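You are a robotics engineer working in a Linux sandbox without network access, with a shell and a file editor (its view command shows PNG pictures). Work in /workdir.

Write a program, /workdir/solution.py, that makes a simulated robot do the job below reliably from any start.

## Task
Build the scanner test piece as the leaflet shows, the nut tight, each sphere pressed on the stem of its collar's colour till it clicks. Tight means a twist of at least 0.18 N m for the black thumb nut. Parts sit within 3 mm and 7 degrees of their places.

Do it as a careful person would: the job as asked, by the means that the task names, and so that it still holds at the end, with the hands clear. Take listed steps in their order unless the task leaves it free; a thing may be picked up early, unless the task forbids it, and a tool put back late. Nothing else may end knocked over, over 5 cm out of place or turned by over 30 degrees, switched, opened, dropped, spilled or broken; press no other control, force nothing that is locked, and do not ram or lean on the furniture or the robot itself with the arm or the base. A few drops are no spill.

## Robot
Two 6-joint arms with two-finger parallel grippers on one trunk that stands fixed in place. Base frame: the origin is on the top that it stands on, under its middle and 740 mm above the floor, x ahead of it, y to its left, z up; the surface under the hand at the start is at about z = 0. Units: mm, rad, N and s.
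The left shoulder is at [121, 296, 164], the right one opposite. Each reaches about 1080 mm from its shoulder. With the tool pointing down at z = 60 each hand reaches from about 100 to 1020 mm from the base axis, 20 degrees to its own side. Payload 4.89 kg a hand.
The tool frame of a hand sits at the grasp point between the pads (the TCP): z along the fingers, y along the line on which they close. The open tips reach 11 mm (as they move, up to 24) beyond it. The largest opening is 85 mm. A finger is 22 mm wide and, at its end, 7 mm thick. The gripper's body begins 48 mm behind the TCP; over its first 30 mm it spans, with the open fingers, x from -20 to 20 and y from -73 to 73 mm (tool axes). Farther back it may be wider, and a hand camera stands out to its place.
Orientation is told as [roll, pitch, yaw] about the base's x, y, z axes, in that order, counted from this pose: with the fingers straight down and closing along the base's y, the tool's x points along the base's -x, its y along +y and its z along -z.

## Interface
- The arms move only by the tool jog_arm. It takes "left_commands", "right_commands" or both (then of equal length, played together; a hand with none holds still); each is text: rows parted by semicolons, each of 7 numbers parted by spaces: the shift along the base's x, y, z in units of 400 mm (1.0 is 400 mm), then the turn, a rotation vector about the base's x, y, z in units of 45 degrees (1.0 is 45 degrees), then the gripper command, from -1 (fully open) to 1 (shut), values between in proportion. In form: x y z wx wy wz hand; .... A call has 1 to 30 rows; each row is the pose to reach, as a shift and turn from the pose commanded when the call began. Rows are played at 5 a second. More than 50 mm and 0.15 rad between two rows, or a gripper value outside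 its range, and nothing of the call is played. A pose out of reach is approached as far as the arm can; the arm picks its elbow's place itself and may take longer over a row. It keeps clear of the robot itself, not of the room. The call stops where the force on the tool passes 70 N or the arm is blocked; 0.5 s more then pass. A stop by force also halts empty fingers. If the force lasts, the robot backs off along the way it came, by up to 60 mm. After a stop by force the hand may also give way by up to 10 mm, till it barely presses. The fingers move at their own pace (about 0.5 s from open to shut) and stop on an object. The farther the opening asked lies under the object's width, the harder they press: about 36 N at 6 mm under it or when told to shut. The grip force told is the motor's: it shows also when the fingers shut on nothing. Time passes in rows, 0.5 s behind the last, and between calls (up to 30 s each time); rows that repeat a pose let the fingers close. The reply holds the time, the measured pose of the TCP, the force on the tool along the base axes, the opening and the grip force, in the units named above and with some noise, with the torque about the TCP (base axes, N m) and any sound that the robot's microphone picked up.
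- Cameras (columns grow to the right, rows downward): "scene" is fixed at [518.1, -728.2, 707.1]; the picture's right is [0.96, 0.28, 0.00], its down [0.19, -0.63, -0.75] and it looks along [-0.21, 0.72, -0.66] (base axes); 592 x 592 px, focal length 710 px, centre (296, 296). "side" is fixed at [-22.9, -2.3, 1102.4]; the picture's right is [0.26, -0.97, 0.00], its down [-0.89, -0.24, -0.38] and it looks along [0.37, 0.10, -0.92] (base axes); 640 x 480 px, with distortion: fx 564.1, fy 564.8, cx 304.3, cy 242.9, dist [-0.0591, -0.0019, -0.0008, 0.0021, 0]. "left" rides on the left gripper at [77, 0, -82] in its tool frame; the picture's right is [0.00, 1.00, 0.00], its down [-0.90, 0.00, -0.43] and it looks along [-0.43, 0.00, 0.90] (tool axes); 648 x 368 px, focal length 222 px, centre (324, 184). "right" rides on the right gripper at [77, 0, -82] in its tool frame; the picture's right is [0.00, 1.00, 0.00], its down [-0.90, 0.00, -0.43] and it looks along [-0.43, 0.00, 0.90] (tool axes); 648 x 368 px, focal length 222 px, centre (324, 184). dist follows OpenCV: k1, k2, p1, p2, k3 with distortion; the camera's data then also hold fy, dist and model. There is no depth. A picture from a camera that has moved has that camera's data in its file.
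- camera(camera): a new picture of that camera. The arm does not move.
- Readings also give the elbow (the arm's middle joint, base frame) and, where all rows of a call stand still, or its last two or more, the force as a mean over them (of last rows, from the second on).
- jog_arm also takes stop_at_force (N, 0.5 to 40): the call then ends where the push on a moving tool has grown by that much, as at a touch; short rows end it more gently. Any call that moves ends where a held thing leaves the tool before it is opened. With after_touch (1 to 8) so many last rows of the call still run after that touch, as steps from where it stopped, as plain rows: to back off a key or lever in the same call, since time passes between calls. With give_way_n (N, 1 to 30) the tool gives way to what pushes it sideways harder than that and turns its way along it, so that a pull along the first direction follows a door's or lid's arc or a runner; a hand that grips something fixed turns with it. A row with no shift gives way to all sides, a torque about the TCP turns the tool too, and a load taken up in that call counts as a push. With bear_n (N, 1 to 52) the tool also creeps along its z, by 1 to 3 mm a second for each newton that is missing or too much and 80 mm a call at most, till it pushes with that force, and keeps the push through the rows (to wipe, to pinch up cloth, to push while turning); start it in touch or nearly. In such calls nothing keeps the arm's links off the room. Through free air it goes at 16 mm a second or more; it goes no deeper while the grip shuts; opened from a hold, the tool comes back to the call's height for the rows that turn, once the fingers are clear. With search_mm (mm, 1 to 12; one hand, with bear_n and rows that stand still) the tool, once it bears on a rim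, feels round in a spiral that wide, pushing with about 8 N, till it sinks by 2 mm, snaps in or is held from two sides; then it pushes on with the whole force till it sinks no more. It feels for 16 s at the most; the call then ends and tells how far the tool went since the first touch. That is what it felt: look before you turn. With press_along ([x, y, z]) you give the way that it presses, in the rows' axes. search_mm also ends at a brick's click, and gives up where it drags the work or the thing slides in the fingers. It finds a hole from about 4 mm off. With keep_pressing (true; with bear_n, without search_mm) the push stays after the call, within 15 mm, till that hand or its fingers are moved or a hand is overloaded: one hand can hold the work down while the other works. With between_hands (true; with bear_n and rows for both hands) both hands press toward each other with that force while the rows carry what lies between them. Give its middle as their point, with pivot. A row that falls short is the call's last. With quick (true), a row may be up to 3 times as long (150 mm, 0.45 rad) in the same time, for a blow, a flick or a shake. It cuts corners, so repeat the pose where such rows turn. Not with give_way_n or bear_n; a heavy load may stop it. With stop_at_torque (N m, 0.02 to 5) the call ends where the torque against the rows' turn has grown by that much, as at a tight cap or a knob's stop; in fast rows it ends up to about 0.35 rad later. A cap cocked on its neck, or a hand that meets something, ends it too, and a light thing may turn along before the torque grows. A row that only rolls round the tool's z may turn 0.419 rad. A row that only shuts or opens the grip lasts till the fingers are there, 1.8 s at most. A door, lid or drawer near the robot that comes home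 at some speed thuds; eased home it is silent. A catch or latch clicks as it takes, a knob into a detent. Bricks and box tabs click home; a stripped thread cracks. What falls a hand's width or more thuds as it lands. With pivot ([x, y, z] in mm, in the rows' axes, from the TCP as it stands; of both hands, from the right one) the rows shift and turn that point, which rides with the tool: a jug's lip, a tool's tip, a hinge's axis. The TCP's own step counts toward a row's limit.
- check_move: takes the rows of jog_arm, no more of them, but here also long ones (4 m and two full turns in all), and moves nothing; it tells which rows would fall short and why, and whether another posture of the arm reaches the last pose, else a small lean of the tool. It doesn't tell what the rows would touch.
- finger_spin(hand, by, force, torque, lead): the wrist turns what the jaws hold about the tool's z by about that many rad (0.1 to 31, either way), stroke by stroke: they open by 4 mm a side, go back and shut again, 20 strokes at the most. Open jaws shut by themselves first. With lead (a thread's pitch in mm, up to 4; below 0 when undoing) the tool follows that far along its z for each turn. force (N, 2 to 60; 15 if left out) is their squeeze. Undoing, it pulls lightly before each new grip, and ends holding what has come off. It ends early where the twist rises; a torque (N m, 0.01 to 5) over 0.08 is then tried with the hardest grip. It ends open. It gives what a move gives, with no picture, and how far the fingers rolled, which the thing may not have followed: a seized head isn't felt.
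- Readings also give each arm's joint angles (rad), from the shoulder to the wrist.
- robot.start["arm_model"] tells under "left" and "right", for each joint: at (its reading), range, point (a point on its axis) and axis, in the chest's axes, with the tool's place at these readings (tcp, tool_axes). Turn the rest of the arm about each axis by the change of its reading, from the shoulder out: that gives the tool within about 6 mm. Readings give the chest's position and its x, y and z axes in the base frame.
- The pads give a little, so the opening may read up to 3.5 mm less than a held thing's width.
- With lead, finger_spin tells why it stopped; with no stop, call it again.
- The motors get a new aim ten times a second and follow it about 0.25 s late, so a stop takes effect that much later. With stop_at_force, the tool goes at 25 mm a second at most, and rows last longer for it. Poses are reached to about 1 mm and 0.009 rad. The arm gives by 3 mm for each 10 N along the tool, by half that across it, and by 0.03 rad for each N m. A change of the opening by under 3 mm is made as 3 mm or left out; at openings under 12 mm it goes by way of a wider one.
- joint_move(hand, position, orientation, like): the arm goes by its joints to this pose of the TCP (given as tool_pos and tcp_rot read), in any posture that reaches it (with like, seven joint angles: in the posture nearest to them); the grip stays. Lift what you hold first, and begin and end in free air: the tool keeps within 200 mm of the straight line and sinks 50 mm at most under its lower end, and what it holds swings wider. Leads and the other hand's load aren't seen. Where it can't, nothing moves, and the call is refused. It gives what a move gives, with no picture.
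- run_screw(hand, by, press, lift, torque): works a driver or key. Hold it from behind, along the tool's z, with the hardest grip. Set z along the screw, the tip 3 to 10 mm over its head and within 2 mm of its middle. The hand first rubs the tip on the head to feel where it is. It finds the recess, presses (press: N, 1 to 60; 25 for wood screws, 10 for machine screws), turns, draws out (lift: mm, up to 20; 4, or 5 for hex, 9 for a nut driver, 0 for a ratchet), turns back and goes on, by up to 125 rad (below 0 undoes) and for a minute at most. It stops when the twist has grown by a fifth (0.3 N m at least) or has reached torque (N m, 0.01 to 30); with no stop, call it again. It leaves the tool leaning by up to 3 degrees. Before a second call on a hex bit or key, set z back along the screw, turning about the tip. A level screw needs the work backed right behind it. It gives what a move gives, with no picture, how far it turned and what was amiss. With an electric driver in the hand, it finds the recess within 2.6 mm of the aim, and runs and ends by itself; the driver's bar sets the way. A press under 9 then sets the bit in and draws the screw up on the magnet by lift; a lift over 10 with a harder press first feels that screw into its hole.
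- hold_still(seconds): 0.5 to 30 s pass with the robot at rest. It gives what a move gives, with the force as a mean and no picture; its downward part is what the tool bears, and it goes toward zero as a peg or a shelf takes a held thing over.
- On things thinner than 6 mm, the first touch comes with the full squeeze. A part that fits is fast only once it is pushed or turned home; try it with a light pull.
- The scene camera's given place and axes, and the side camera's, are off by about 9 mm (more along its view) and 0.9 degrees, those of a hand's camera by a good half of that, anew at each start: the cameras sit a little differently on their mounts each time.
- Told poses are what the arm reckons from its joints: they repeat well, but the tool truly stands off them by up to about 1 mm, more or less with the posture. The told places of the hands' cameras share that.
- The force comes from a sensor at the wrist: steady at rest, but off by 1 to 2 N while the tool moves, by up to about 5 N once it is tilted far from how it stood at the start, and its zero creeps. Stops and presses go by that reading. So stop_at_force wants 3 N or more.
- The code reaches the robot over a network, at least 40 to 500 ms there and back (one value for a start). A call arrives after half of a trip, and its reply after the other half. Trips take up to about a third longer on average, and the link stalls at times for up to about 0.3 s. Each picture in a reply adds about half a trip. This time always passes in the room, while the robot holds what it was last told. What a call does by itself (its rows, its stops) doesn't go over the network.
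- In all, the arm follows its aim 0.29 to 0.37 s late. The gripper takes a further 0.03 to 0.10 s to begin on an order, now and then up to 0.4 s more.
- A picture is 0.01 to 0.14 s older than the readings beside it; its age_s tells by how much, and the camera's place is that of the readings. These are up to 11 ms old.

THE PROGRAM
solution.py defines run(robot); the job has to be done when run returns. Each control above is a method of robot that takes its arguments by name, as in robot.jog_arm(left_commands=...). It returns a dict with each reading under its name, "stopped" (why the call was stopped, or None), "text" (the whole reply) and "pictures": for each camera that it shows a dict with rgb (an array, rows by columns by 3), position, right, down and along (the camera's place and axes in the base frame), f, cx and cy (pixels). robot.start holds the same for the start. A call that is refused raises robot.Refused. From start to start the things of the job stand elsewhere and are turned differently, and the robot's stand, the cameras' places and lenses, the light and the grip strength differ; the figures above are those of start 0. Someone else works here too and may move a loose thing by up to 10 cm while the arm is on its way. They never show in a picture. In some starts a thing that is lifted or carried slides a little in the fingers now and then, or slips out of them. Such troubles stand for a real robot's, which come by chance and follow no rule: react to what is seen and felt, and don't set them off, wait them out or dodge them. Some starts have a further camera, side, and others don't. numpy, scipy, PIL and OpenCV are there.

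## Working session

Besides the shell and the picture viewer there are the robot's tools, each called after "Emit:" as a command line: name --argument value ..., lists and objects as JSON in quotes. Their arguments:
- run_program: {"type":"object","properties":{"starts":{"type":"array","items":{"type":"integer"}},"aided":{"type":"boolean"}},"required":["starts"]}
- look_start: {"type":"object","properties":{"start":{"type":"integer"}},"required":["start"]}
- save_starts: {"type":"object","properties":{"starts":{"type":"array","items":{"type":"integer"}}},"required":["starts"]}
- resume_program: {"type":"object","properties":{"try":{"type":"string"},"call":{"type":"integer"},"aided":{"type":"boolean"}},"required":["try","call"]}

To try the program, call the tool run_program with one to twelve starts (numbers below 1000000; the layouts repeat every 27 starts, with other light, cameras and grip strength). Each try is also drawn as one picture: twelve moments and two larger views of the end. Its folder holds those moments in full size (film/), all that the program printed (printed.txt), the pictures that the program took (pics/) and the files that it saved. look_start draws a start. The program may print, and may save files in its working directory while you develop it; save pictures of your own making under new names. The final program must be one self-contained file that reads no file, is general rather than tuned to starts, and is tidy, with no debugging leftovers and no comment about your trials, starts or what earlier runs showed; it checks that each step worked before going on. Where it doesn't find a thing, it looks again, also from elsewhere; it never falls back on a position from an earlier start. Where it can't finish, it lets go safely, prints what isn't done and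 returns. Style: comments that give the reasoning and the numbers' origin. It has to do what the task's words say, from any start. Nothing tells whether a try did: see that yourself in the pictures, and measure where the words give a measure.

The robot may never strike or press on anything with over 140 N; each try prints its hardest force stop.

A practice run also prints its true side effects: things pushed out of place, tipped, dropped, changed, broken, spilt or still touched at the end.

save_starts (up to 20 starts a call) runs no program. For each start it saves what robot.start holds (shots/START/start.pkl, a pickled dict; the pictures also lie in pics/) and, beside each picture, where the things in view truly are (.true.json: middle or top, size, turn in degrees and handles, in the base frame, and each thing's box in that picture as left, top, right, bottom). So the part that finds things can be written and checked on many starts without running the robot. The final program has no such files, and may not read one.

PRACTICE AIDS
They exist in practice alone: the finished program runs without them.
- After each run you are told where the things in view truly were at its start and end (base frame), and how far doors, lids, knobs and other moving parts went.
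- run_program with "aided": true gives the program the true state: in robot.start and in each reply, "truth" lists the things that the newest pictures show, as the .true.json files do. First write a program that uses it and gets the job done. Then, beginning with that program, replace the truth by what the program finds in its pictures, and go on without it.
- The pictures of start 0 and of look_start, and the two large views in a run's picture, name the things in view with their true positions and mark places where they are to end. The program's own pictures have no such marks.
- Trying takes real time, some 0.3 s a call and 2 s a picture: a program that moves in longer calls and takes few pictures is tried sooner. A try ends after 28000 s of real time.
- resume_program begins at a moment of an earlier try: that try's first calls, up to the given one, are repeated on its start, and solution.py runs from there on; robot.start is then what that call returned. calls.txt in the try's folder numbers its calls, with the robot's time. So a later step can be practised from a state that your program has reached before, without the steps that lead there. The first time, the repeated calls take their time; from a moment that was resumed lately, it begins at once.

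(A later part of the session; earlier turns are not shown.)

```bash
cd /workdir && wc -l src/*.py && cat src/10_shapes.py src/15_kit.py
```

```text
  258 src/10_shapes.py
   76 src/15_kit.py
  356 src/30_arm.py
  410 src/40_vision.py
  122 src/50_plan.py
  305 src/60_job.py
 1527 total
"""Builds the scanner test piece: step plates, thumb nut, cone, stems, spheres.

The hand cameras are calibrated on the white dots of the base, and every part
is found by fitting its known shape to the edges in several pictures. A planner
with a model of both arms and the room then picks a grip that suits the part's
place as well as its seat; a part that lies too awkwardly for that is first
stood upright on a free spot. Each part is measured again in the fingers just
before it is set in, and looked at once more when the hand has let go.

Units are mm, rad and N. A pose is a 4 x 4 matrix in the robot's base frame.
"""
import contextlib
import functools
import itertools
import re

import cv2
import numpy as np
from scipy.optimize import least_squares
from scipy.spatial.transform import Rotation


class Trouble(Exception):
    """A step did not work; whoever catches this may look and try again."""


# ------------------------------------------------------------------- poses

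X, Y, Z = np.eye(3)
DOWN = np.diag([-1.0, 1.0, -1.0])   # tool axes at roll, pitch and yaw 0


def turn(vector):
    return Rotation.from_rotvec(np.array(vector, float)).as_matrix()


def turn_vector(matrix):
    return Rotation.from_matrix(matrix).as_rotvec()


def frame(rotation=np.eye(3), place=(0, 0, 0)):
    """One pose, or a stack of them where either argument is a stack."""
    rotation, place = np.asarray(rotation, float), np.asarray(place, float)
    pose = np.zeros(np.broadcast_shapes(rotation.shape[:-2], place.shape[:-1]) + (4, 4))
    pose[..., :3, :3], pose[..., :3, 3], pose[..., 3, 3] = rotation, place, 1
    return pose


def shift(vector):
    return frame(place=vector)


def level(x, y, z=0.0, yaw=0.0):
    return frame(turn(yaw * Z), (x, y, z))


def inverse(pose):
    return np.linalg.inv(pose)


def apply(pose, points):
    return np.asarray(points, float) @ pose[:3, :3].T + pose[:3, 3]


def carried(poses, points):
    """The points at each pose of a stack."""
    return points @ poses[:, :3, :3].transpose(0, 2, 1) + poses[:, None, :3, 3]


def length(vectors):
    return np.sqrt(np.einsum('...i,...i', vectors, vectors))


def unit(vectors):
    return vectors / np.maximum(length(vectors), 1e-9)[..., None]


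def angle(a, b):
    return np.arccos(np.clip(np.sum(unit(a) * unit(b), -1), -1, 1))


def swing(a, b):
    """The shortest turn that takes direction a to direction b."""
    axis = np.cross(a, b)
    if length(axis) < 1e-6:
        axis = np.cross(a, X if abs(a[0]) < 0.9 else Y)
    return turn(unit(axis) * angle(a, b))


def around(count):
    """So many level unit vectors, evenly spread."""
    a = np.arange(count) * 2 * np.pi / count
    return np.c_[np.cos(a), np.sin(a), 0 * a]


def yaw_of(pose):
    return np.arctan2(pose[1, 0], pose[0, 0])


def tilt_of(pose):
    return angle(pose[..., :3, 2], Z)


def along(a, b, step):
    """Points from a to b, at most one step apart."""
    a, b = np.array(a, float), np.array(b, float)
    return np.linspace(a, b, int(np.ceil(length(np.atleast_1d(b - a)) / step)) + 1)


# ------------------------------------------------------------------ shapes
# A thing is a union of convex pieces. A piece tells the signed distance of
# points from it, and the edges that it shows to an eye: points, the edge's
# direction there, and whether the point lies on the piece's outline.

class Round:
    """A cylinder or cut cone that stands along z."""

    def __init__(self, radius, low, high, colour=None, top_radius=None, at=(0, 0)):
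        self.r0, self.r1 = radius, radius if top_radius is None else top_radius
        self.low, self.high, self.colour = low, high, colour
        self.foot = np.array([*at, 0.0])
        self.middle = self.foot + Z * (low + high) / 2
        self.reach = np.hypot(max(self.r0, self.r1), (high - low) / 2)
        self.slope = (self.r0 - self.r1) / (high - low)

    def distance(self, p):
        out = np.hypot(p[:, 0] - self.foot[0], p[:, 1] - self.foot[1])
        side = (out - self.r0 + self.slope * (np.clip(p[:, 2], self.low, self.high) - self.low))
        side /= np.hypot(1, self.slope)
        end = np.maximum(self.low - p[:, 2], p[:, 2] - self.high)
        return (np.hypot(np.maximum(side, 0), np.maximum(end, 0))
                + np.minimum(np.maximum(side, end), 0))

    def skin(self):
        ring = around(12)
        return np.vstack([self.foot + r * ring + z * Z for r, z in
                          along((self.r0, self.low), (self.r1, self.high), 9)])

    def edges(self, eye):
        eye = eye - self.foot
        points, ways, outline = [], [], []
        for r, z, sign in ((self.r0, self.low, -1), (self.r1, self.high, 1)):
            ring = around(int(np.clip(2.5 * r, 10, 36)))
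            rim = r * ring + z * Z
            side_seen = np.sum((eye - rim) * (ring + self.slope * Z), 1) > 0
            end_seen = sign * (eye[2] - z) > 0
            seen = side_seen | end_seen
            points.append(rim[seen])
            ways.append(np.cross(Z, ring[seen]))
            outline.append((side_seen != end_seen)[seen])
        cosine = (self.r0 - self.slope * (eye[2] - self.low)) / max(length(eye[:2]), 1e-6)
        if abs(cosine) < 1:
            for a in np.arctan2(eye[1], eye[0]) + np.arccos(cosine) * np.array([-1, 1]):
                out = np.array([np.cos(a), np.sin(a), 0])
                line = along(self.r0 * out + self.low * Z, self.r1 * out + self.high * Z, 2.2)
                points.append(line[1:-1])
                ways.append(np.tile(unit(line[-1] - line[0]), (len(line) - 2, 1)))
                outline.append(np.ones(len(line) - 2, bool))
        return np.vstack(points) + self.foot, np.vstack(ways), np.concatenate(outline)


class Ball:
    def __init__(self, radius, height, colour=None):
        self.reach, self.middle, self.colour = radius, height * Z, colour

    def distance(self, p):
        return length(p - self.middle) - self.reach

    def skin(self):
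        corners = np.array([c for c in itertools.product((-1, 0, 1), repeat=3) if any(c)])
        return self.middle + self.reach * unit(corners)

    def edges(self, eye):
        way, sine = unit(eye - self.middle), min(self.reach / length(eye - self.middle), 0.99)
        ring = around(40) @ swing(Z, way).T
        rim = self.middle + self.reach * (sine * way + np.sqrt(1 - sine ** 2) * ring)
        return rim, np.cross(way, ring), np.ones(len(rim), bool)


class Block:
    def __init__(self, half_x, half_y, low, high, colour=None, at=(0, 0)):
        self.half = np.array([half_x, half_y, (high - low) / 2])
        self.middle = np.array([*at, (low + high) / 2])
        self.reach, self.colour = length(self.half), colour

    def distance(self, p):
        out = np.abs(p - self.middle) - self.half
        return length(np.maximum(out, 0)) + np.minimum(out.max(1), 0)

    def skin(self):
        corners = np.array([c for c in itertools.product((-1, 0, 1), repeat=3) if any(c)])
        return self.middle + corners * self.half

    def edges(self, eye):
        eye = eye - self.middle
        points, ways, outline = [np.zeros((0, 3))], [np.zeros((0, 3))], [np.zeros(0, bool)]
        for (i, j, k), a, b in itertools.product(((0, 1, 2), (1, 2, 0), (2, 0, 1)), (-1, 1), (-1, 1)):
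            first, second = a * eye[j] > self.half[j], b * eye[k] > self.half[k]
            if first or second:
                count = int(np.clip(self.half[i] / 1.6, 2, 14))
                line = np.empty((count, 3))
                line[:, i] = self.half[i] * ((2 * np.arange(count) + 1) / count - 1)
                line[:, j], line[:, k] = a * self.half[j], b * self.half[k]
                points.append(line)
                ways.append(np.tile(np.eye(3)[i], (count, 1)))
                outline.append(np.full(count, first != second))
        return np.vstack(points) + self.middle, np.vstack(ways), np.concatenate(outline)


class Hole:
    """The rim of a round or square hole in a face that looks up (+1) or down (-1)."""
    colour, reach = None, -np.inf

    def __init__(self, radius, height, facing=1, square=False):
        self.middle, self.facing, out = height * Z, facing, around(16)
        self.rim, self.ways = radius * out + self.middle, np.cross(Z, out)
        if square:
            out = np.repeat(around(4), 4, 0)
            self.ways = np.cross(Z, out)
            self.rim = radius * (out + np.tile((-0.66, -0.22, 0.22, 0.66), 4)[:, None] * self.ways) + self.middle

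    def skin(self):
        return np.zeros((0, 3))

    def edges(self, eye):
        count = 16 if self.facing * unit(eye - self.middle)[2] > 0.3 else 0
        return self.rim[:count], self.ways[:count], np.ones(count, bool)


class Thing:
    """Pieces at a pose; the pose is None while the thing's place is not known."""
    colour = None

    def __init__(self, name, pieces, pose=None):
        self.name, self.pieces, self.pose = name, pieces, pose
        self.skin = np.vstack([piece.skin() for piece in pieces])
        self.middle = (self.skin.min(0) + self.skin.max(0)) / 2
        self.reach = length(self.skin - self.middle).max() + 1

    @property
    def place(self):
        return apply(self.pose, self.middle)

    def local_distance(self, points, horizon=40.0):
        """Signed distance of points in the thing's own frame, up to the horizon."""
        result = np.full(len(points), horizon)
        for piece in self.pieces:
            near = np.flatnonzero(length(points - piece.middle) < piece.reach + horizon)
            if len(near):
                result[near] = np.minimum(result[near], piece.distance(points[near]))
        return result

    def distance(self, points, horizon=40.0):
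        result = np.full(len(points), horizon)
        near = np.flatnonzero(length(points - self.place) < self.reach + horizon)
        if len(near):
            result[near] = self.local_distance(apply(inverse(self.pose), points[near]), horizon)
        return result


# ----------------------------------------------------------------- the kit
# Sizes were measured in calibrated close-ups and by touch. Each part's frame
# has its origin in the middle of its underside, and z up as it is to be built.

OTHER, TABLE, LIGHT, DARK, RED, ORANGE, YELLOW, GREEN, BLUE, HIDDEN = range(10)

BASE_TOP, BOARD_TOP = 23.0, 8.0
DOTS = np.c_[[(-112, 4), (-70, -48), (-66, 62), (-20, 57), (10, 20), (22, 65), (66, 55), (70, -50),
              (108, -6)], np.full(9, BASE_TOP + 0.3)]
POST, PIN = (-35.0, 0.0), (48.0, 0.0)
POST_TOP, STUD_TOP, PIN_TOP, SOCKET_TOP = 53.0, 69.0, 34.0, 40.5
# For each colour: its socket on the base, the stem's length, the sphere's radius.
COLOURS = {'red': (RED, (105, -55), 54, 12.5), 'yellow': (YELLOW, (-105, -55), 72, 15.0),
           'green': (GREEN, (105, 55), 90, 17.5), 'blue': (BLUE, (-105, 55), 108, 20.0)}
STEM_FOOT, STEM_PIN = 18.2, 7.3
LEAFLET_LEAN = frame(turn(np.radians(30) * Y))


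def make_base():
    pieces = [Block(130, 80, 0, BASE_TOP), Block(6, 6, BASE_TOP, POST_TOP, at=POST),
              Round(4, POST_TOP, STUD_TOP, at=POST), Round(6, BASE_TOP, PIN_TOP, at=PIN)]
    return Thing('base', pieces + [Round(10.5, BASE_TOP, SOCKET_TOP, at=at) for _, at, _, _ in COLOURS.values()])


def make_board(with_holders):
    pieces = [Block(130, 115, 0, BOARD_TOP)]
    if with_holders:
        pieces += [Round(10, BOARD_TOP, 24, at=(85, y)) for y in (-81, -27, 27, 81)]
        pieces += [Round(14, BOARD_TOP, 11, at=(x, y)) for x in (-80, 5) for y in (-45, 45)]
    return Thing('board', pieces)


def make_leaflet(half_width=210):
    """The leaflet and its prop, as a slab that leans back from the middle of its front edge."""
    return Thing('leaflet', [Block(85, half_width, 0, 306, at=(85, 0))])


class Part(Thing):
    """A loose part of the test piece.

    seat: its pose on the base; entry: how far above that it meets what takes it;
    width and grip_height: where the pads are to hold it.
    """

    def __init__(self, name, kind, pieces, colour, seat, entry, width, grip_height):
        super().__init__(name, pieces)
        self.kind, self.colour, self.seat, self.entry = kind, colour, level(*seat), entry
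        self.width, self.grip_point = width, grip_height * Z
        self.lift = 35.0   # clears a stem's holder, and what else is low
        self.marked = next((piece for piece in pieces if piece.colour == colour), pieces[0])
        self.built, self.last_seen = False, None


def make_parts():
    """The parts in the leaflet's order; within a step the low ones first, to keep the hand clear."""
    parts = []
    for k, (size, width) in enumerate((('large', 56), ('medium', 44), ('small', 32))):
        z = BASE_TOP + 10 * k
        parts.append(Part(f'{size} step plate', 'plate', [Block(width / 2, width / 2, 0, 10), Hole(6.3, 10, square=True)],
                          None, (*POST, z), STUD_TOP - z, width, 6.5))
    parts.append(Part('thumb nut', 'nut', [Round(13.8, 4.5, 17, DARK), Round(7.5, 0, 4.5, DARK), Hole(4.2, 17)],
                      DARK, (*POST, POST_TOP), STUD_TOP - POST_TOP, 28, 11))
    parts.append(Part('cone', 'cone', [Round(20, 0, 12, ORANGE), Round(20, 12, 44, ORANGE, top_radius=4.4)],
                      ORANGE, (*PIN, BASE_TOP), PIN_TOP - BASE_TOP, 40, 8.5))
    for name, (colour, at, tall, _) in COLOURS.items():
        pieces = [Round(7.2, STEM_FOOT, tall - STEM_PIN, colour), Round(4.7, 0, STEM_FOOT),
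                  Round(2.6, tall - STEM_PIN, tall - 0.5)]
        parts.append(Part(f'{name} stem', 'stem', pieces, colour, (*at, BASE_TOP),
                          SOCKET_TOP - BASE_TOP, 15, tall - 21))
    for name, (colour, at, tall, radius) in COLOURS.items():
        pieces = [Ball(radius, 7.7 + radius), Round(9, 0, 9.5, colour)]
        parts.append(Part(f'{name} sphere', 'sphere', pieces, colour, (*at, BASE_TOP + tall - STEM_PIN),
                          STEM_PIN, 2 * radius, 7.7 + radius))
    return parts
```

```bash
cd /workdir && cat src/30_arm.py
```

```text
# ---------------------------------------------------------------- the arms
# Both arms are mirror images of one 6-joint arm; lengths are those of
# robot.start["arm_model"]. Joint vectors are stacked, one row for each posture.

UPPER_ARM, FOREARM, WRIST, HAND = 425.0, 392.0, 100.0, 242.0
SHOULDER_OUT, ELBOW_OUT, WRIST_OUT = 138.0, 7.0, 134.0   # sideways from the arm's base axis
ARM_FOOT = np.array([60.0, -420.0, 164.0])
MIRROR = {'right': np.array([1.0, 1.0, 1.0]), 'left': np.array([1.0, -1.0, 1.0])}
# The joints' ranges, narrowed to stay off the stretched elbow and the flat wrist.
JOINT_LOW = np.array([-2.9, -1.6, 0.3, -1.1, 0.35, -3.0])
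JOINT_HIGH = np.array([2.9, 1.9, 2.83, 4.7, 2.79, 3.0])
JOINT_WEIGHT = np.array([1.0, 1.0, 0.8, 0.6, 0.6, 0.3])   # how much each one sweeps
# The robot refuses poses that come this near its own body, or the other arm.
OWN_MARGIN, OTHER_MARGIN = 38.0, 18.0
# The trunk as rods (ends, radius): its foot, bracket and leaning mast.
TRUNK = [((0, 0, 0), (0, 0, 40), 56), ((-95, 0, 98), (45, 0, 98), 30),
         ((0, 0, 100), (-215, 0, 850), 22)]
PAD_WIDTH, PAD_THICKNESS, PAD_LENGTH = 22.0, 7.0, 38.0


def tip_reach(gap):
    """How far the fingertips stand beyond the TCP; felt on the table top."""
    return np.interp(gap, [0, 15, 32, 44, 56, 70, 85], [24, 24.4, 23.4, 22.1, 19.8, 16.4, 11.2])


def pad_corners(gap):
    tip = tip_reach(gap)
    return [np.array(list(itertools.product((-PAD_WIDTH / 2, PAD_WIDTH / 2),
                                            (side * gap / 2, side * (gap / 2 + PAD_THICKNESS)),
                                            (tip, tip - PAD_LENGTH)))) for side in (-1, 1)]


@functools.lru_cache(maxsize=64)
def hand_balls(gap):
    """The hand as balls (x, y, z, radius) in the tool frame; all but the pads have some play."""
    h, tip = gap / 2, tip_reach(gap)
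    bars = [  # ends as (y, z), radius, half the width along x
        ((h + 3.5, tip - 3.5), (h + 3.5, tip - 35), 3.5, 11),
        ((h + 9, tip - 11), (h + 10, tip - 33), 5.5, 10),
        ((h + 10, tip - 44), (h + 26, tip - 52), 9.5, 17),
        ((h + 28, tip - 60), (57 + 0.1 * h, -67 - 0.55 * h), 10.5, 16),
        ((h + 9, tip - 50), (14, -72), 9.5, 21)]
    balls = []
    for a, b, radius, half in bars:
        for (y, z), side in itertools.product(along(a, b, 1.5 * radius), (-1, 1)):
            balls += [(x, side * y, z, radius) for x in along(radius - half, half - radius, 1.5 * radius)]
    for side in (-1, 1):
        balls += [(x, side * y, tip, 0) for x in (-11, -4, 4, 11) for y in (h, h + PAD_THICKNESS)]
        balls += [(x, side * (h + 3.5), z, 0) for x in (-11.5, 11.5) for z in tip - np.array([0, 7])]
        balls += [(0, side * 8, -70, 25), (0, side * 24, -88, 26), (-40, side * 9, -93, 18),
                  (-40, side * 9, -110, 18)]
    balls += [(0, 0, z, 44) for z in (-118, -145, -172, -200)]
    balls += [(80, 0, -95, 24), (52, 0, -110, 14)]   # the camera and its stalk
    return np.array(balls, float)


def links(hand, joints):
    """The tool's poses, and the arm's links as rods (one end, other end, radius)."""
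    q = np.atleast_2d(joints)
    cos, sin = np.cos(q[:, 0]), np.sin(q[:, 0])
    out, side = np.c_[cos, sin, 0 * cos], np.c_[-sin, cos, 0 * cos]

    def leaning(by):
        return np.sin(by)[:, None] * out + np.cos(by)[:, None] * Z

    upper, fore = leaning(q[:, 1]), leaning(q[:, 1] + q[:, 2])
    wrist = leaning(q[:, 1] + q[:, 2] - q[:, 3] + np.pi / 2)
    foot = ARM_FOOT + 0 * out
    shoulder = foot + SHOULDER_OUT * side
    elbow = foot + ELBOW_OUT * side + UPPER_ARM * upper
    first = elbow + FOREARM * fore
    second = first + (WRIST_OUT - ELBOW_OUT) * side
    centre = second + WRIST * wrist
    z = np.cos(q[:, 4:5]) * side + np.sin(q[:, 4:5]) * np.cross(side, wrist)
    x = -np.cos(q[:, 5:6]) * wrist - np.sin(q[:, 5:6]) * np.cross(z, wrist)
    m = MIRROR[hand]
    tool = frame(np.stack([x * m, np.cross(z * m, x * m), z * m], 2), (centre + HAND * z) * m)
    rods = [(foot - 150 * Z, foot + 20 * Z, 62), (shoulder - 100 * side, shoulder + 20 * side, 60),
            (shoulder, shoulder + 400 * upper, 50), (elbow + 20 * side, elbow + 140 * side, 55),
            (elbow, first, 38), (first - 20 * side, first + 120 * side, 40),
            (second - 10 * wrist, centre + 10 * wrist, 40), (centre - 20 * z, centre + 20 * z, 40)]
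    return tool, [(a * m, b * m, r) for a, b, r in rods]


def joints_for(hand, poses):
    """Postures for tool poses, elbow up; rows of NaN where there is none."""
    poses, m = np.reshape(poses, (-1, 4, 4)), MIRROR[hand]
    x, z = poses[:, :3, 0] * m, poses[:, :3, 2] * m
    centre = poses[:, :3, 3] * m - HAND * z - ARM_FOOT
    with np.errstate(invalid='ignore', divide='ignore'):
        radius = length(centre[:, :2])
        q1 = np.arctan2(centre[:, 1], centre[:, 0]) - np.arcsin(WRIST_OUT / radius)
        out, side = np.c_[np.cos(q1), np.sin(q1), 0 * q1], np.c_[-np.sin(q1), np.cos(q1), 0 * q1]
        q5 = np.arccos(np.sum(z * side, 1))
        wrist = np.cross(z, side) / np.sin(q5)[:, None]
        ahead, up = np.sum((centre - WRIST * wrist) * out, 1), (centre - WRIST * wrist)[:, 2]
        q3 = np.arccos((ahead ** 2 + up ** 2 - UPPER_ARM ** 2 - FOREARM ** 2) / (2 * UPPER_ARM * FOREARM))
        q2 = np.arctan2(ahead, up) - np.arctan2(FOREARM * np.sin(q3), UPPER_ARM + FOREARM * np.cos(q3))
        q4 = q2 + q3 + np.pi / 2 - np.arctan2(np.sum(wrist * out, 1), wrist[:, 2])
        q4 = (q4 - JOINT_LOW[3]) % (2 * np.pi) + JOINT_LOW[3]
        q6 = np.arctan2(-np.sum(x * np.cross(z, wrist), 1), -np.sum(x * wrist, 1))
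        q = np.c_[q1, q2, q3, q4, q5, q6]
        # Close to the base axis the first joint would have to whirl.
        q[~(np.all((q > JOINT_LOW) & (q < JOINT_HIGH), 1) & (radius > WRIST_OUT + 25))] = np.nan
    return q


def rod_distance(points, a, b, radius):
    """Points (postures, points, 3) from a rod that is fixed or has one place for each posture."""
    a, way = np.reshape(a, (-1, 1, 3)), np.reshape(np.subtract(b, a), (-1, 1, 3))
    offset = points - a
    share = np.clip(np.sum(offset * way, 2) / np.sum(way * way, 2), 0, 1)
    return length(offset - share[..., None] * way) - radius


def rod_balls(rods):
    """Rods as rows of balls: centres (postures, balls, 3) and radii."""
    centres, radii = [], []
    for a, b, radius in rods:
        a, b = np.atleast_2d(a), np.atleast_2d(b)
        count = int(length(b[0] - a[0]) / (0.7 * radius)) + 2
        centres.append(np.linspace(a, b, count, axis=1))
        radii += [radius] * count
    return np.concatenate(centres, 1), np.array(radii, float)


class Arm:
    """One arm: its readings, the pose last commanded, and the calls that move it."""

    def __init__(self, robot, hand):
        self.robot, self.hand = robot, hand
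        self.load = None   # (part, the part's pose in the tool frame) while it holds one
        self.mount, self.cast = np.eye(4), np.ones(3)   # its camera: error of the told pose, and tint
        self.zero, self.snaps = np.zeros(3), 0          # the force read in free air; snaps heard
        self.read(robot.start)
        self.aim, self.opening = self.tool.copy(), 85.0

    def read(self, reply):
        def value(name):
            return np.array(reply[f'{self.hand}_{name}'], float)

        self.tool = frame(Rotation.from_euler('xyz', value('tcp_rot')).as_matrix() @ DOWN, value('tool_pos'))
        self.joints = value('joint angles')[[0, 1, 3, 4, 5, 6]]
        self.force, self.gap = value('contact_force') - self.zero, float(value('finger_gap'))
        self.snaps += bool(re.search('heard:.*(snap|click)', reply.get('text', '')))

    def tare(self):
        self.zero, self.force = self.zero + self.force, np.zeros(3)

    def grips(self, part):
        """Whether the opening is that of the part; the pads give by up to 3.5 mm."""
        return -4.5 < self.gap - part.width < 2.5

    def rods(self):
        """The whole arm as it stands, for the other one to avoid."""
        hand = [((0, 0, -200), (0, 0, -90), 44), ((-45, 0, -100), (80, 0, -95), 26),
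                ((0, -52, -70), (0, 52, -70), 32), ((0, -48, -10), (0, 48, -10), 32)]
        tool, rods = links(self.hand, self.joints)
        return rods + [(apply(tool[0], a), apply(tool[0], b), r) for a, b, r in hand]

    def play(self, poses, opening=None, in_air=False, **options):
        """One jog through the poses. Returns the reply."""
        if opening is not None:
            self.opening = float(np.clip(opening, 0, 85))
        rows = [np.r_[(pose[:3, 3] - self.aim[:3, 3]) / 400,
                      turn_vector(pose[:3, :3] @ self.aim[:3, :3].T) / (np.pi / 4),
                      1 - self.opening / 42.5] for pose in poses]
        text = ';'.join(' '.join(f'{value:.5f}' for value in row) for row in rows)
        reply = self.robot.jog_arm(**{f'{self.hand}_commands': text}, **options)
        self.read(reply)
        # Rows count from the commanded pose, which is not told. It is the last
        # row's, unless the call ended early or the robot steered by itself.
        if in_air:
            self.tare()
        free = self.yielded(-self.force)
        if reply['stopped'] or 'bear_n' in options or length(free[:3, 3] - poses[-1][:3, 3]) > 3:
            self.aim = free
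        else:
            self.aim = blend(poses[-1], free, 0.25)   # the tool scatters about the aim
        return reply

    def yielded(self, force, pose=None):
        """Where a force would push the tool: it gives 0.3 mm/N along itself, half that across."""
        pose = self.tool if pose is None else pose
        return shift(pose[:3, :3] @ (force @ pose[:3, :3] * (0.15, 0.15, 0.3))) @ pose

    def line(self, pose, step=30.0, rest=0, **options):
        """Straight to the pose, in rows of so many mm, and then still for some rows."""
        count = max(length(pose[:3, 3] - self.aim[:3, 3]) / step,
                    length(turn_vector(pose[:3, :3] @ self.aim[:3, :3].T)) / 0.12)
        count = int(np.clip(np.ceil(count), 1, 30 - rest))
        poses = [blend(self.aim, pose, (k + 1) / count) for k in range(count)]
        return self.play(poses + [pose] * rest, **options)

    def fingers(self, opening):
        return self.play([self.aim] * 4, opening)

    def follow(self, path, opening=None):
        """Along a path of postures, in rows under the limits of 50 mm and 0.15 rad."""
        rows = [self.aim]
        for a, b in zip(path, path[1:]):
            poses = links(self.hand, along(a, b, 0.008))[0]
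            for pose, ahead in zip(poses, poses[1:]):
                if (length(ahead[:3, 3] - rows[-1][:3, 3]) > 44
                        or length(turn_vector(ahead[:3, :3] @ rows[-1][:3, :3].T)) > 0.14):
                    rows.append(pose)
            rows += [poses[-1]] * 2   # the arm lags, and would cut the corner
        rows = rows[1:]
        while rows:
            # 21 rows turn by less than half a turn, which a rotation vector can still tell.
            batch, rows = rows[:21], rows[21:]
            reply = self.play(batch, opening, in_air=True)
            if reply['stopped'] or length(self.tool[:3, 3] - batch[-1][:3, 3]) > 4:
                raise Trouble(f'the {self.hand} arm was held up: {reply["stopped"] or "it fell short"}')


def blend(a, b, share):
    rotation = turn(share * turn_vector(b[:3, :3] @ a[:3, :3].T)) @ a[:3, :3]
    return frame(rotation, a[:3, 3] + share * (b[:3, 3] - a[:3, 3]))


# ---------------------------------------------------------------- the room

CEILING = 700.0        # under the wall shelf, which begins at about 760
LINK_PLAY = 12.0       # the links keep this much more from things than the fingertips
PATH_CLEARANCE = 20.0
HORIZON = 25.0         # greater distances are all the same to the planner


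class Room:
    """What is known to stand about, and ways for an arm between it."""

    def __init__(self, arms):
        self.arms, self.things = arms, []
        self.walls = np.array([np.inf, np.inf])   # x of the one ahead, y of the one to the left
        self.random = np.random.default_rng(0)

    def other(self, arm):
        return self.arms['left' if arm.hand == 'right' else 'right']

    def distance(self, points, skip=(), horizon=HORIZON):
        result = np.minimum(points[:, 2], horizon)
        result = np.minimum(result, np.minimum(CEILING - points[:, 2], (self.walls - points[:, :2]).min(1)))
        for thing in self.things:
            if thing.pose is not None and thing not in skip:
                result = np.minimum(result, thing.distance(points, horizon))
        return result

    def hand_clearance(self, poses, gap, skip=()):
        balls = hand_balls(gap)
        return self.ball_clearance(carried(poses, balls[:, :3]), balls[:, 3], skip)

    def ball_clearance(self, centres, radii, skip):
        distance = self.distance(centres.reshape(-1, 3), skip, HORIZON + radii.max())
        return np.minimum((distance.reshape(centres.shape[:2]) - radii).min(1), HORIZON)

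    def body_slack(self, arm, joints, gap):
        """How much nearer the arm could come to the robot itself before it is refused."""
        tool, rods = links(arm.hand, joints)
        balls = hand_balls(gap)
        balls = np.vstack([balls[balls[:, 3] > 5], balls[balls[:, 3] == 0]])
        hand = carried(tool, balls[:, :3])
        hand_radii = balls[:, 3] * 0.9   # without the play
        wrist, wrist_radii = rod_balls(rods[5:])
        upper, upper_radii = rod_balls(rods[2:5])
        slack = np.full(len(tool), np.inf)
        for centres, radii, own in ((hand, hand_radii, rods[:3]), (wrist, wrist_radii, rods[:3]),
                                    (upper, upper_radii, [])):
            for others, margin in ((own + TRUNK, OWN_MARGIN), (self.other(arm).rods(), OTHER_MARGIN)):
                for rod in others:
                    slack = np.minimum(slack, (rod_distance(centres, *rod) - radii).min(1) - margin)
        return np.minimum(slack, (rod_distance(hand, *rods[4]) - hand_radii).min(1) - 15)

    def clearance(self, arm, joints, gap, skip=(), load=None, slack=0.0):
        """For each posture, the least distance to the room; -inf where the robot is in its own way."""
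        joints = np.atleast_2d(joints)
        result = np.full(len(joints), -np.inf)
        good = np.flatnonzero(~np.isnan(joints[:, 0]))
        if len(good):
            good = good[self.body_slack(arm, joints[good], gap) > slack]
        if len(good):
            tool, rods = links(arm.hand, joints[good])
            centres, radii = rod_balls(rods[2:])
            if load:
                skip = (*skip, load[0])
            result[good] = np.minimum(self.hand_clearance(tool, gap, skip),
                                      self.ball_clearance(centres, radii + LINK_PLAY, skip))
            if load:
                skin = carried(tool @ load[1], load[0].skin)
                result[good] = np.minimum(result[good], self.ball_clearance(skin, 0 * skin[0, :, 0], skip))
        return result

    def path(self, arm, goal, gap):
        """Postures from where the arm is to the goal, straight between them in joint space."""
        start = joints_for(arm.hand, arm.aim)[0]
        ends = np.array([arm.joints if np.isnan(start[0]) else start, goal])
        end_poses = links(arm.hand, ends)[0]
        slack = min(self.body_slack(arm, ends, gap).min(), 0) - 1.5
        end_room = np.minimum(self.clearance(arm, ends, gap, load=arm.load, slack=slack), PATH_CLEARANCE)

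        def free(a, b):
            q = along(a * JOINT_WEIGHT, b * JOINT_WEIGHT, 0.02) / JOINT_WEIGHT
            tool = links(arm.hand, q)[0]
            # The ends may lie close to things; the clearance has to grow away from them.
            away = length(tool[:, None, :3, 3] - end_poses[:, :3, 3])
            need = np.minimum((end_room - 0.5 + 0.12 * away).min(1), PATH_CLEARANCE)
            if np.isnan(joints_for(arm.hand, tool[1:])).any():
                return False
            return all(np.all(self.clearance(arm, q[rows], gap, load=arm.load, slack=slack) >= need[rows])
                       for rows in (slice(None, None, 4), slice(None)))

        if free(*ends):
            return list(ends)
        for rise in (40, 90, 150, 220):
            over = joints_for(arm.hand, shift(rise * Z) @ end_poses)
            way = [ends[0], *over[~np.isnan(over[:, 0])], ends[1]]
            if all(free(a, b) for a, b in zip(way, way[1:])):
                return shortened(way, free)
        return shortened(self.explore(ends, free), free)

    def explore(self, ends, free):
        """Grows a tree of postures from each end till the two meet."""
        trees = [[[end]] for end in ends]   # each node is the way from its root
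        low = np.maximum(ends.min(0) - 0.8, JOINT_LOW)
        high = np.minimum(ends.max(0) + 0.8, JOINT_HIGH)

        def nearest(tree, q):
            return min(tree, key=lambda way: length((way[-1] - q) * JOINT_WEIGHT))

        for attempt in range(700):
            grown, waiting = trees[attempt % 2], trees[1 - attempt % 2]
            q = self.random.uniform(low, high)
            way = nearest(grown, q)
            q = way[-1] + (q - way[-1]) * min(1, 0.45 / length((q - way[-1]) * JOINT_WEIGHT))
            if free(way[-1], q):
                grown.append(way + [q])
                rest = nearest(waiting, q)
                if free(q, rest[-1]):
                    return (grown[-1] + rest[::-1])[::-1 if attempt % 2 else 1]
        raise Trouble('no clear way for the arm')

    def go(self, arm, pose, opening=None):
        """Takes the tool to a pose in free air."""
        goal = joints_for(arm.hand, pose)[0]
        if np.isnan(goal[0]):
            raise Trouble('a pose is out of reach')
        gap = max(arm.gap, opening or 0)
        arm.follow(self.path(arm, goal, gap), opening)


def shortened(way, free):
    result, at = [way[0]], 0
    while at < len(way) - 1:
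        at = next(k for k in range(len(way) - 1, at, -1) if k == at + 1 or free(way[at], way[k]))
        result.append(way[at])
    return result
```

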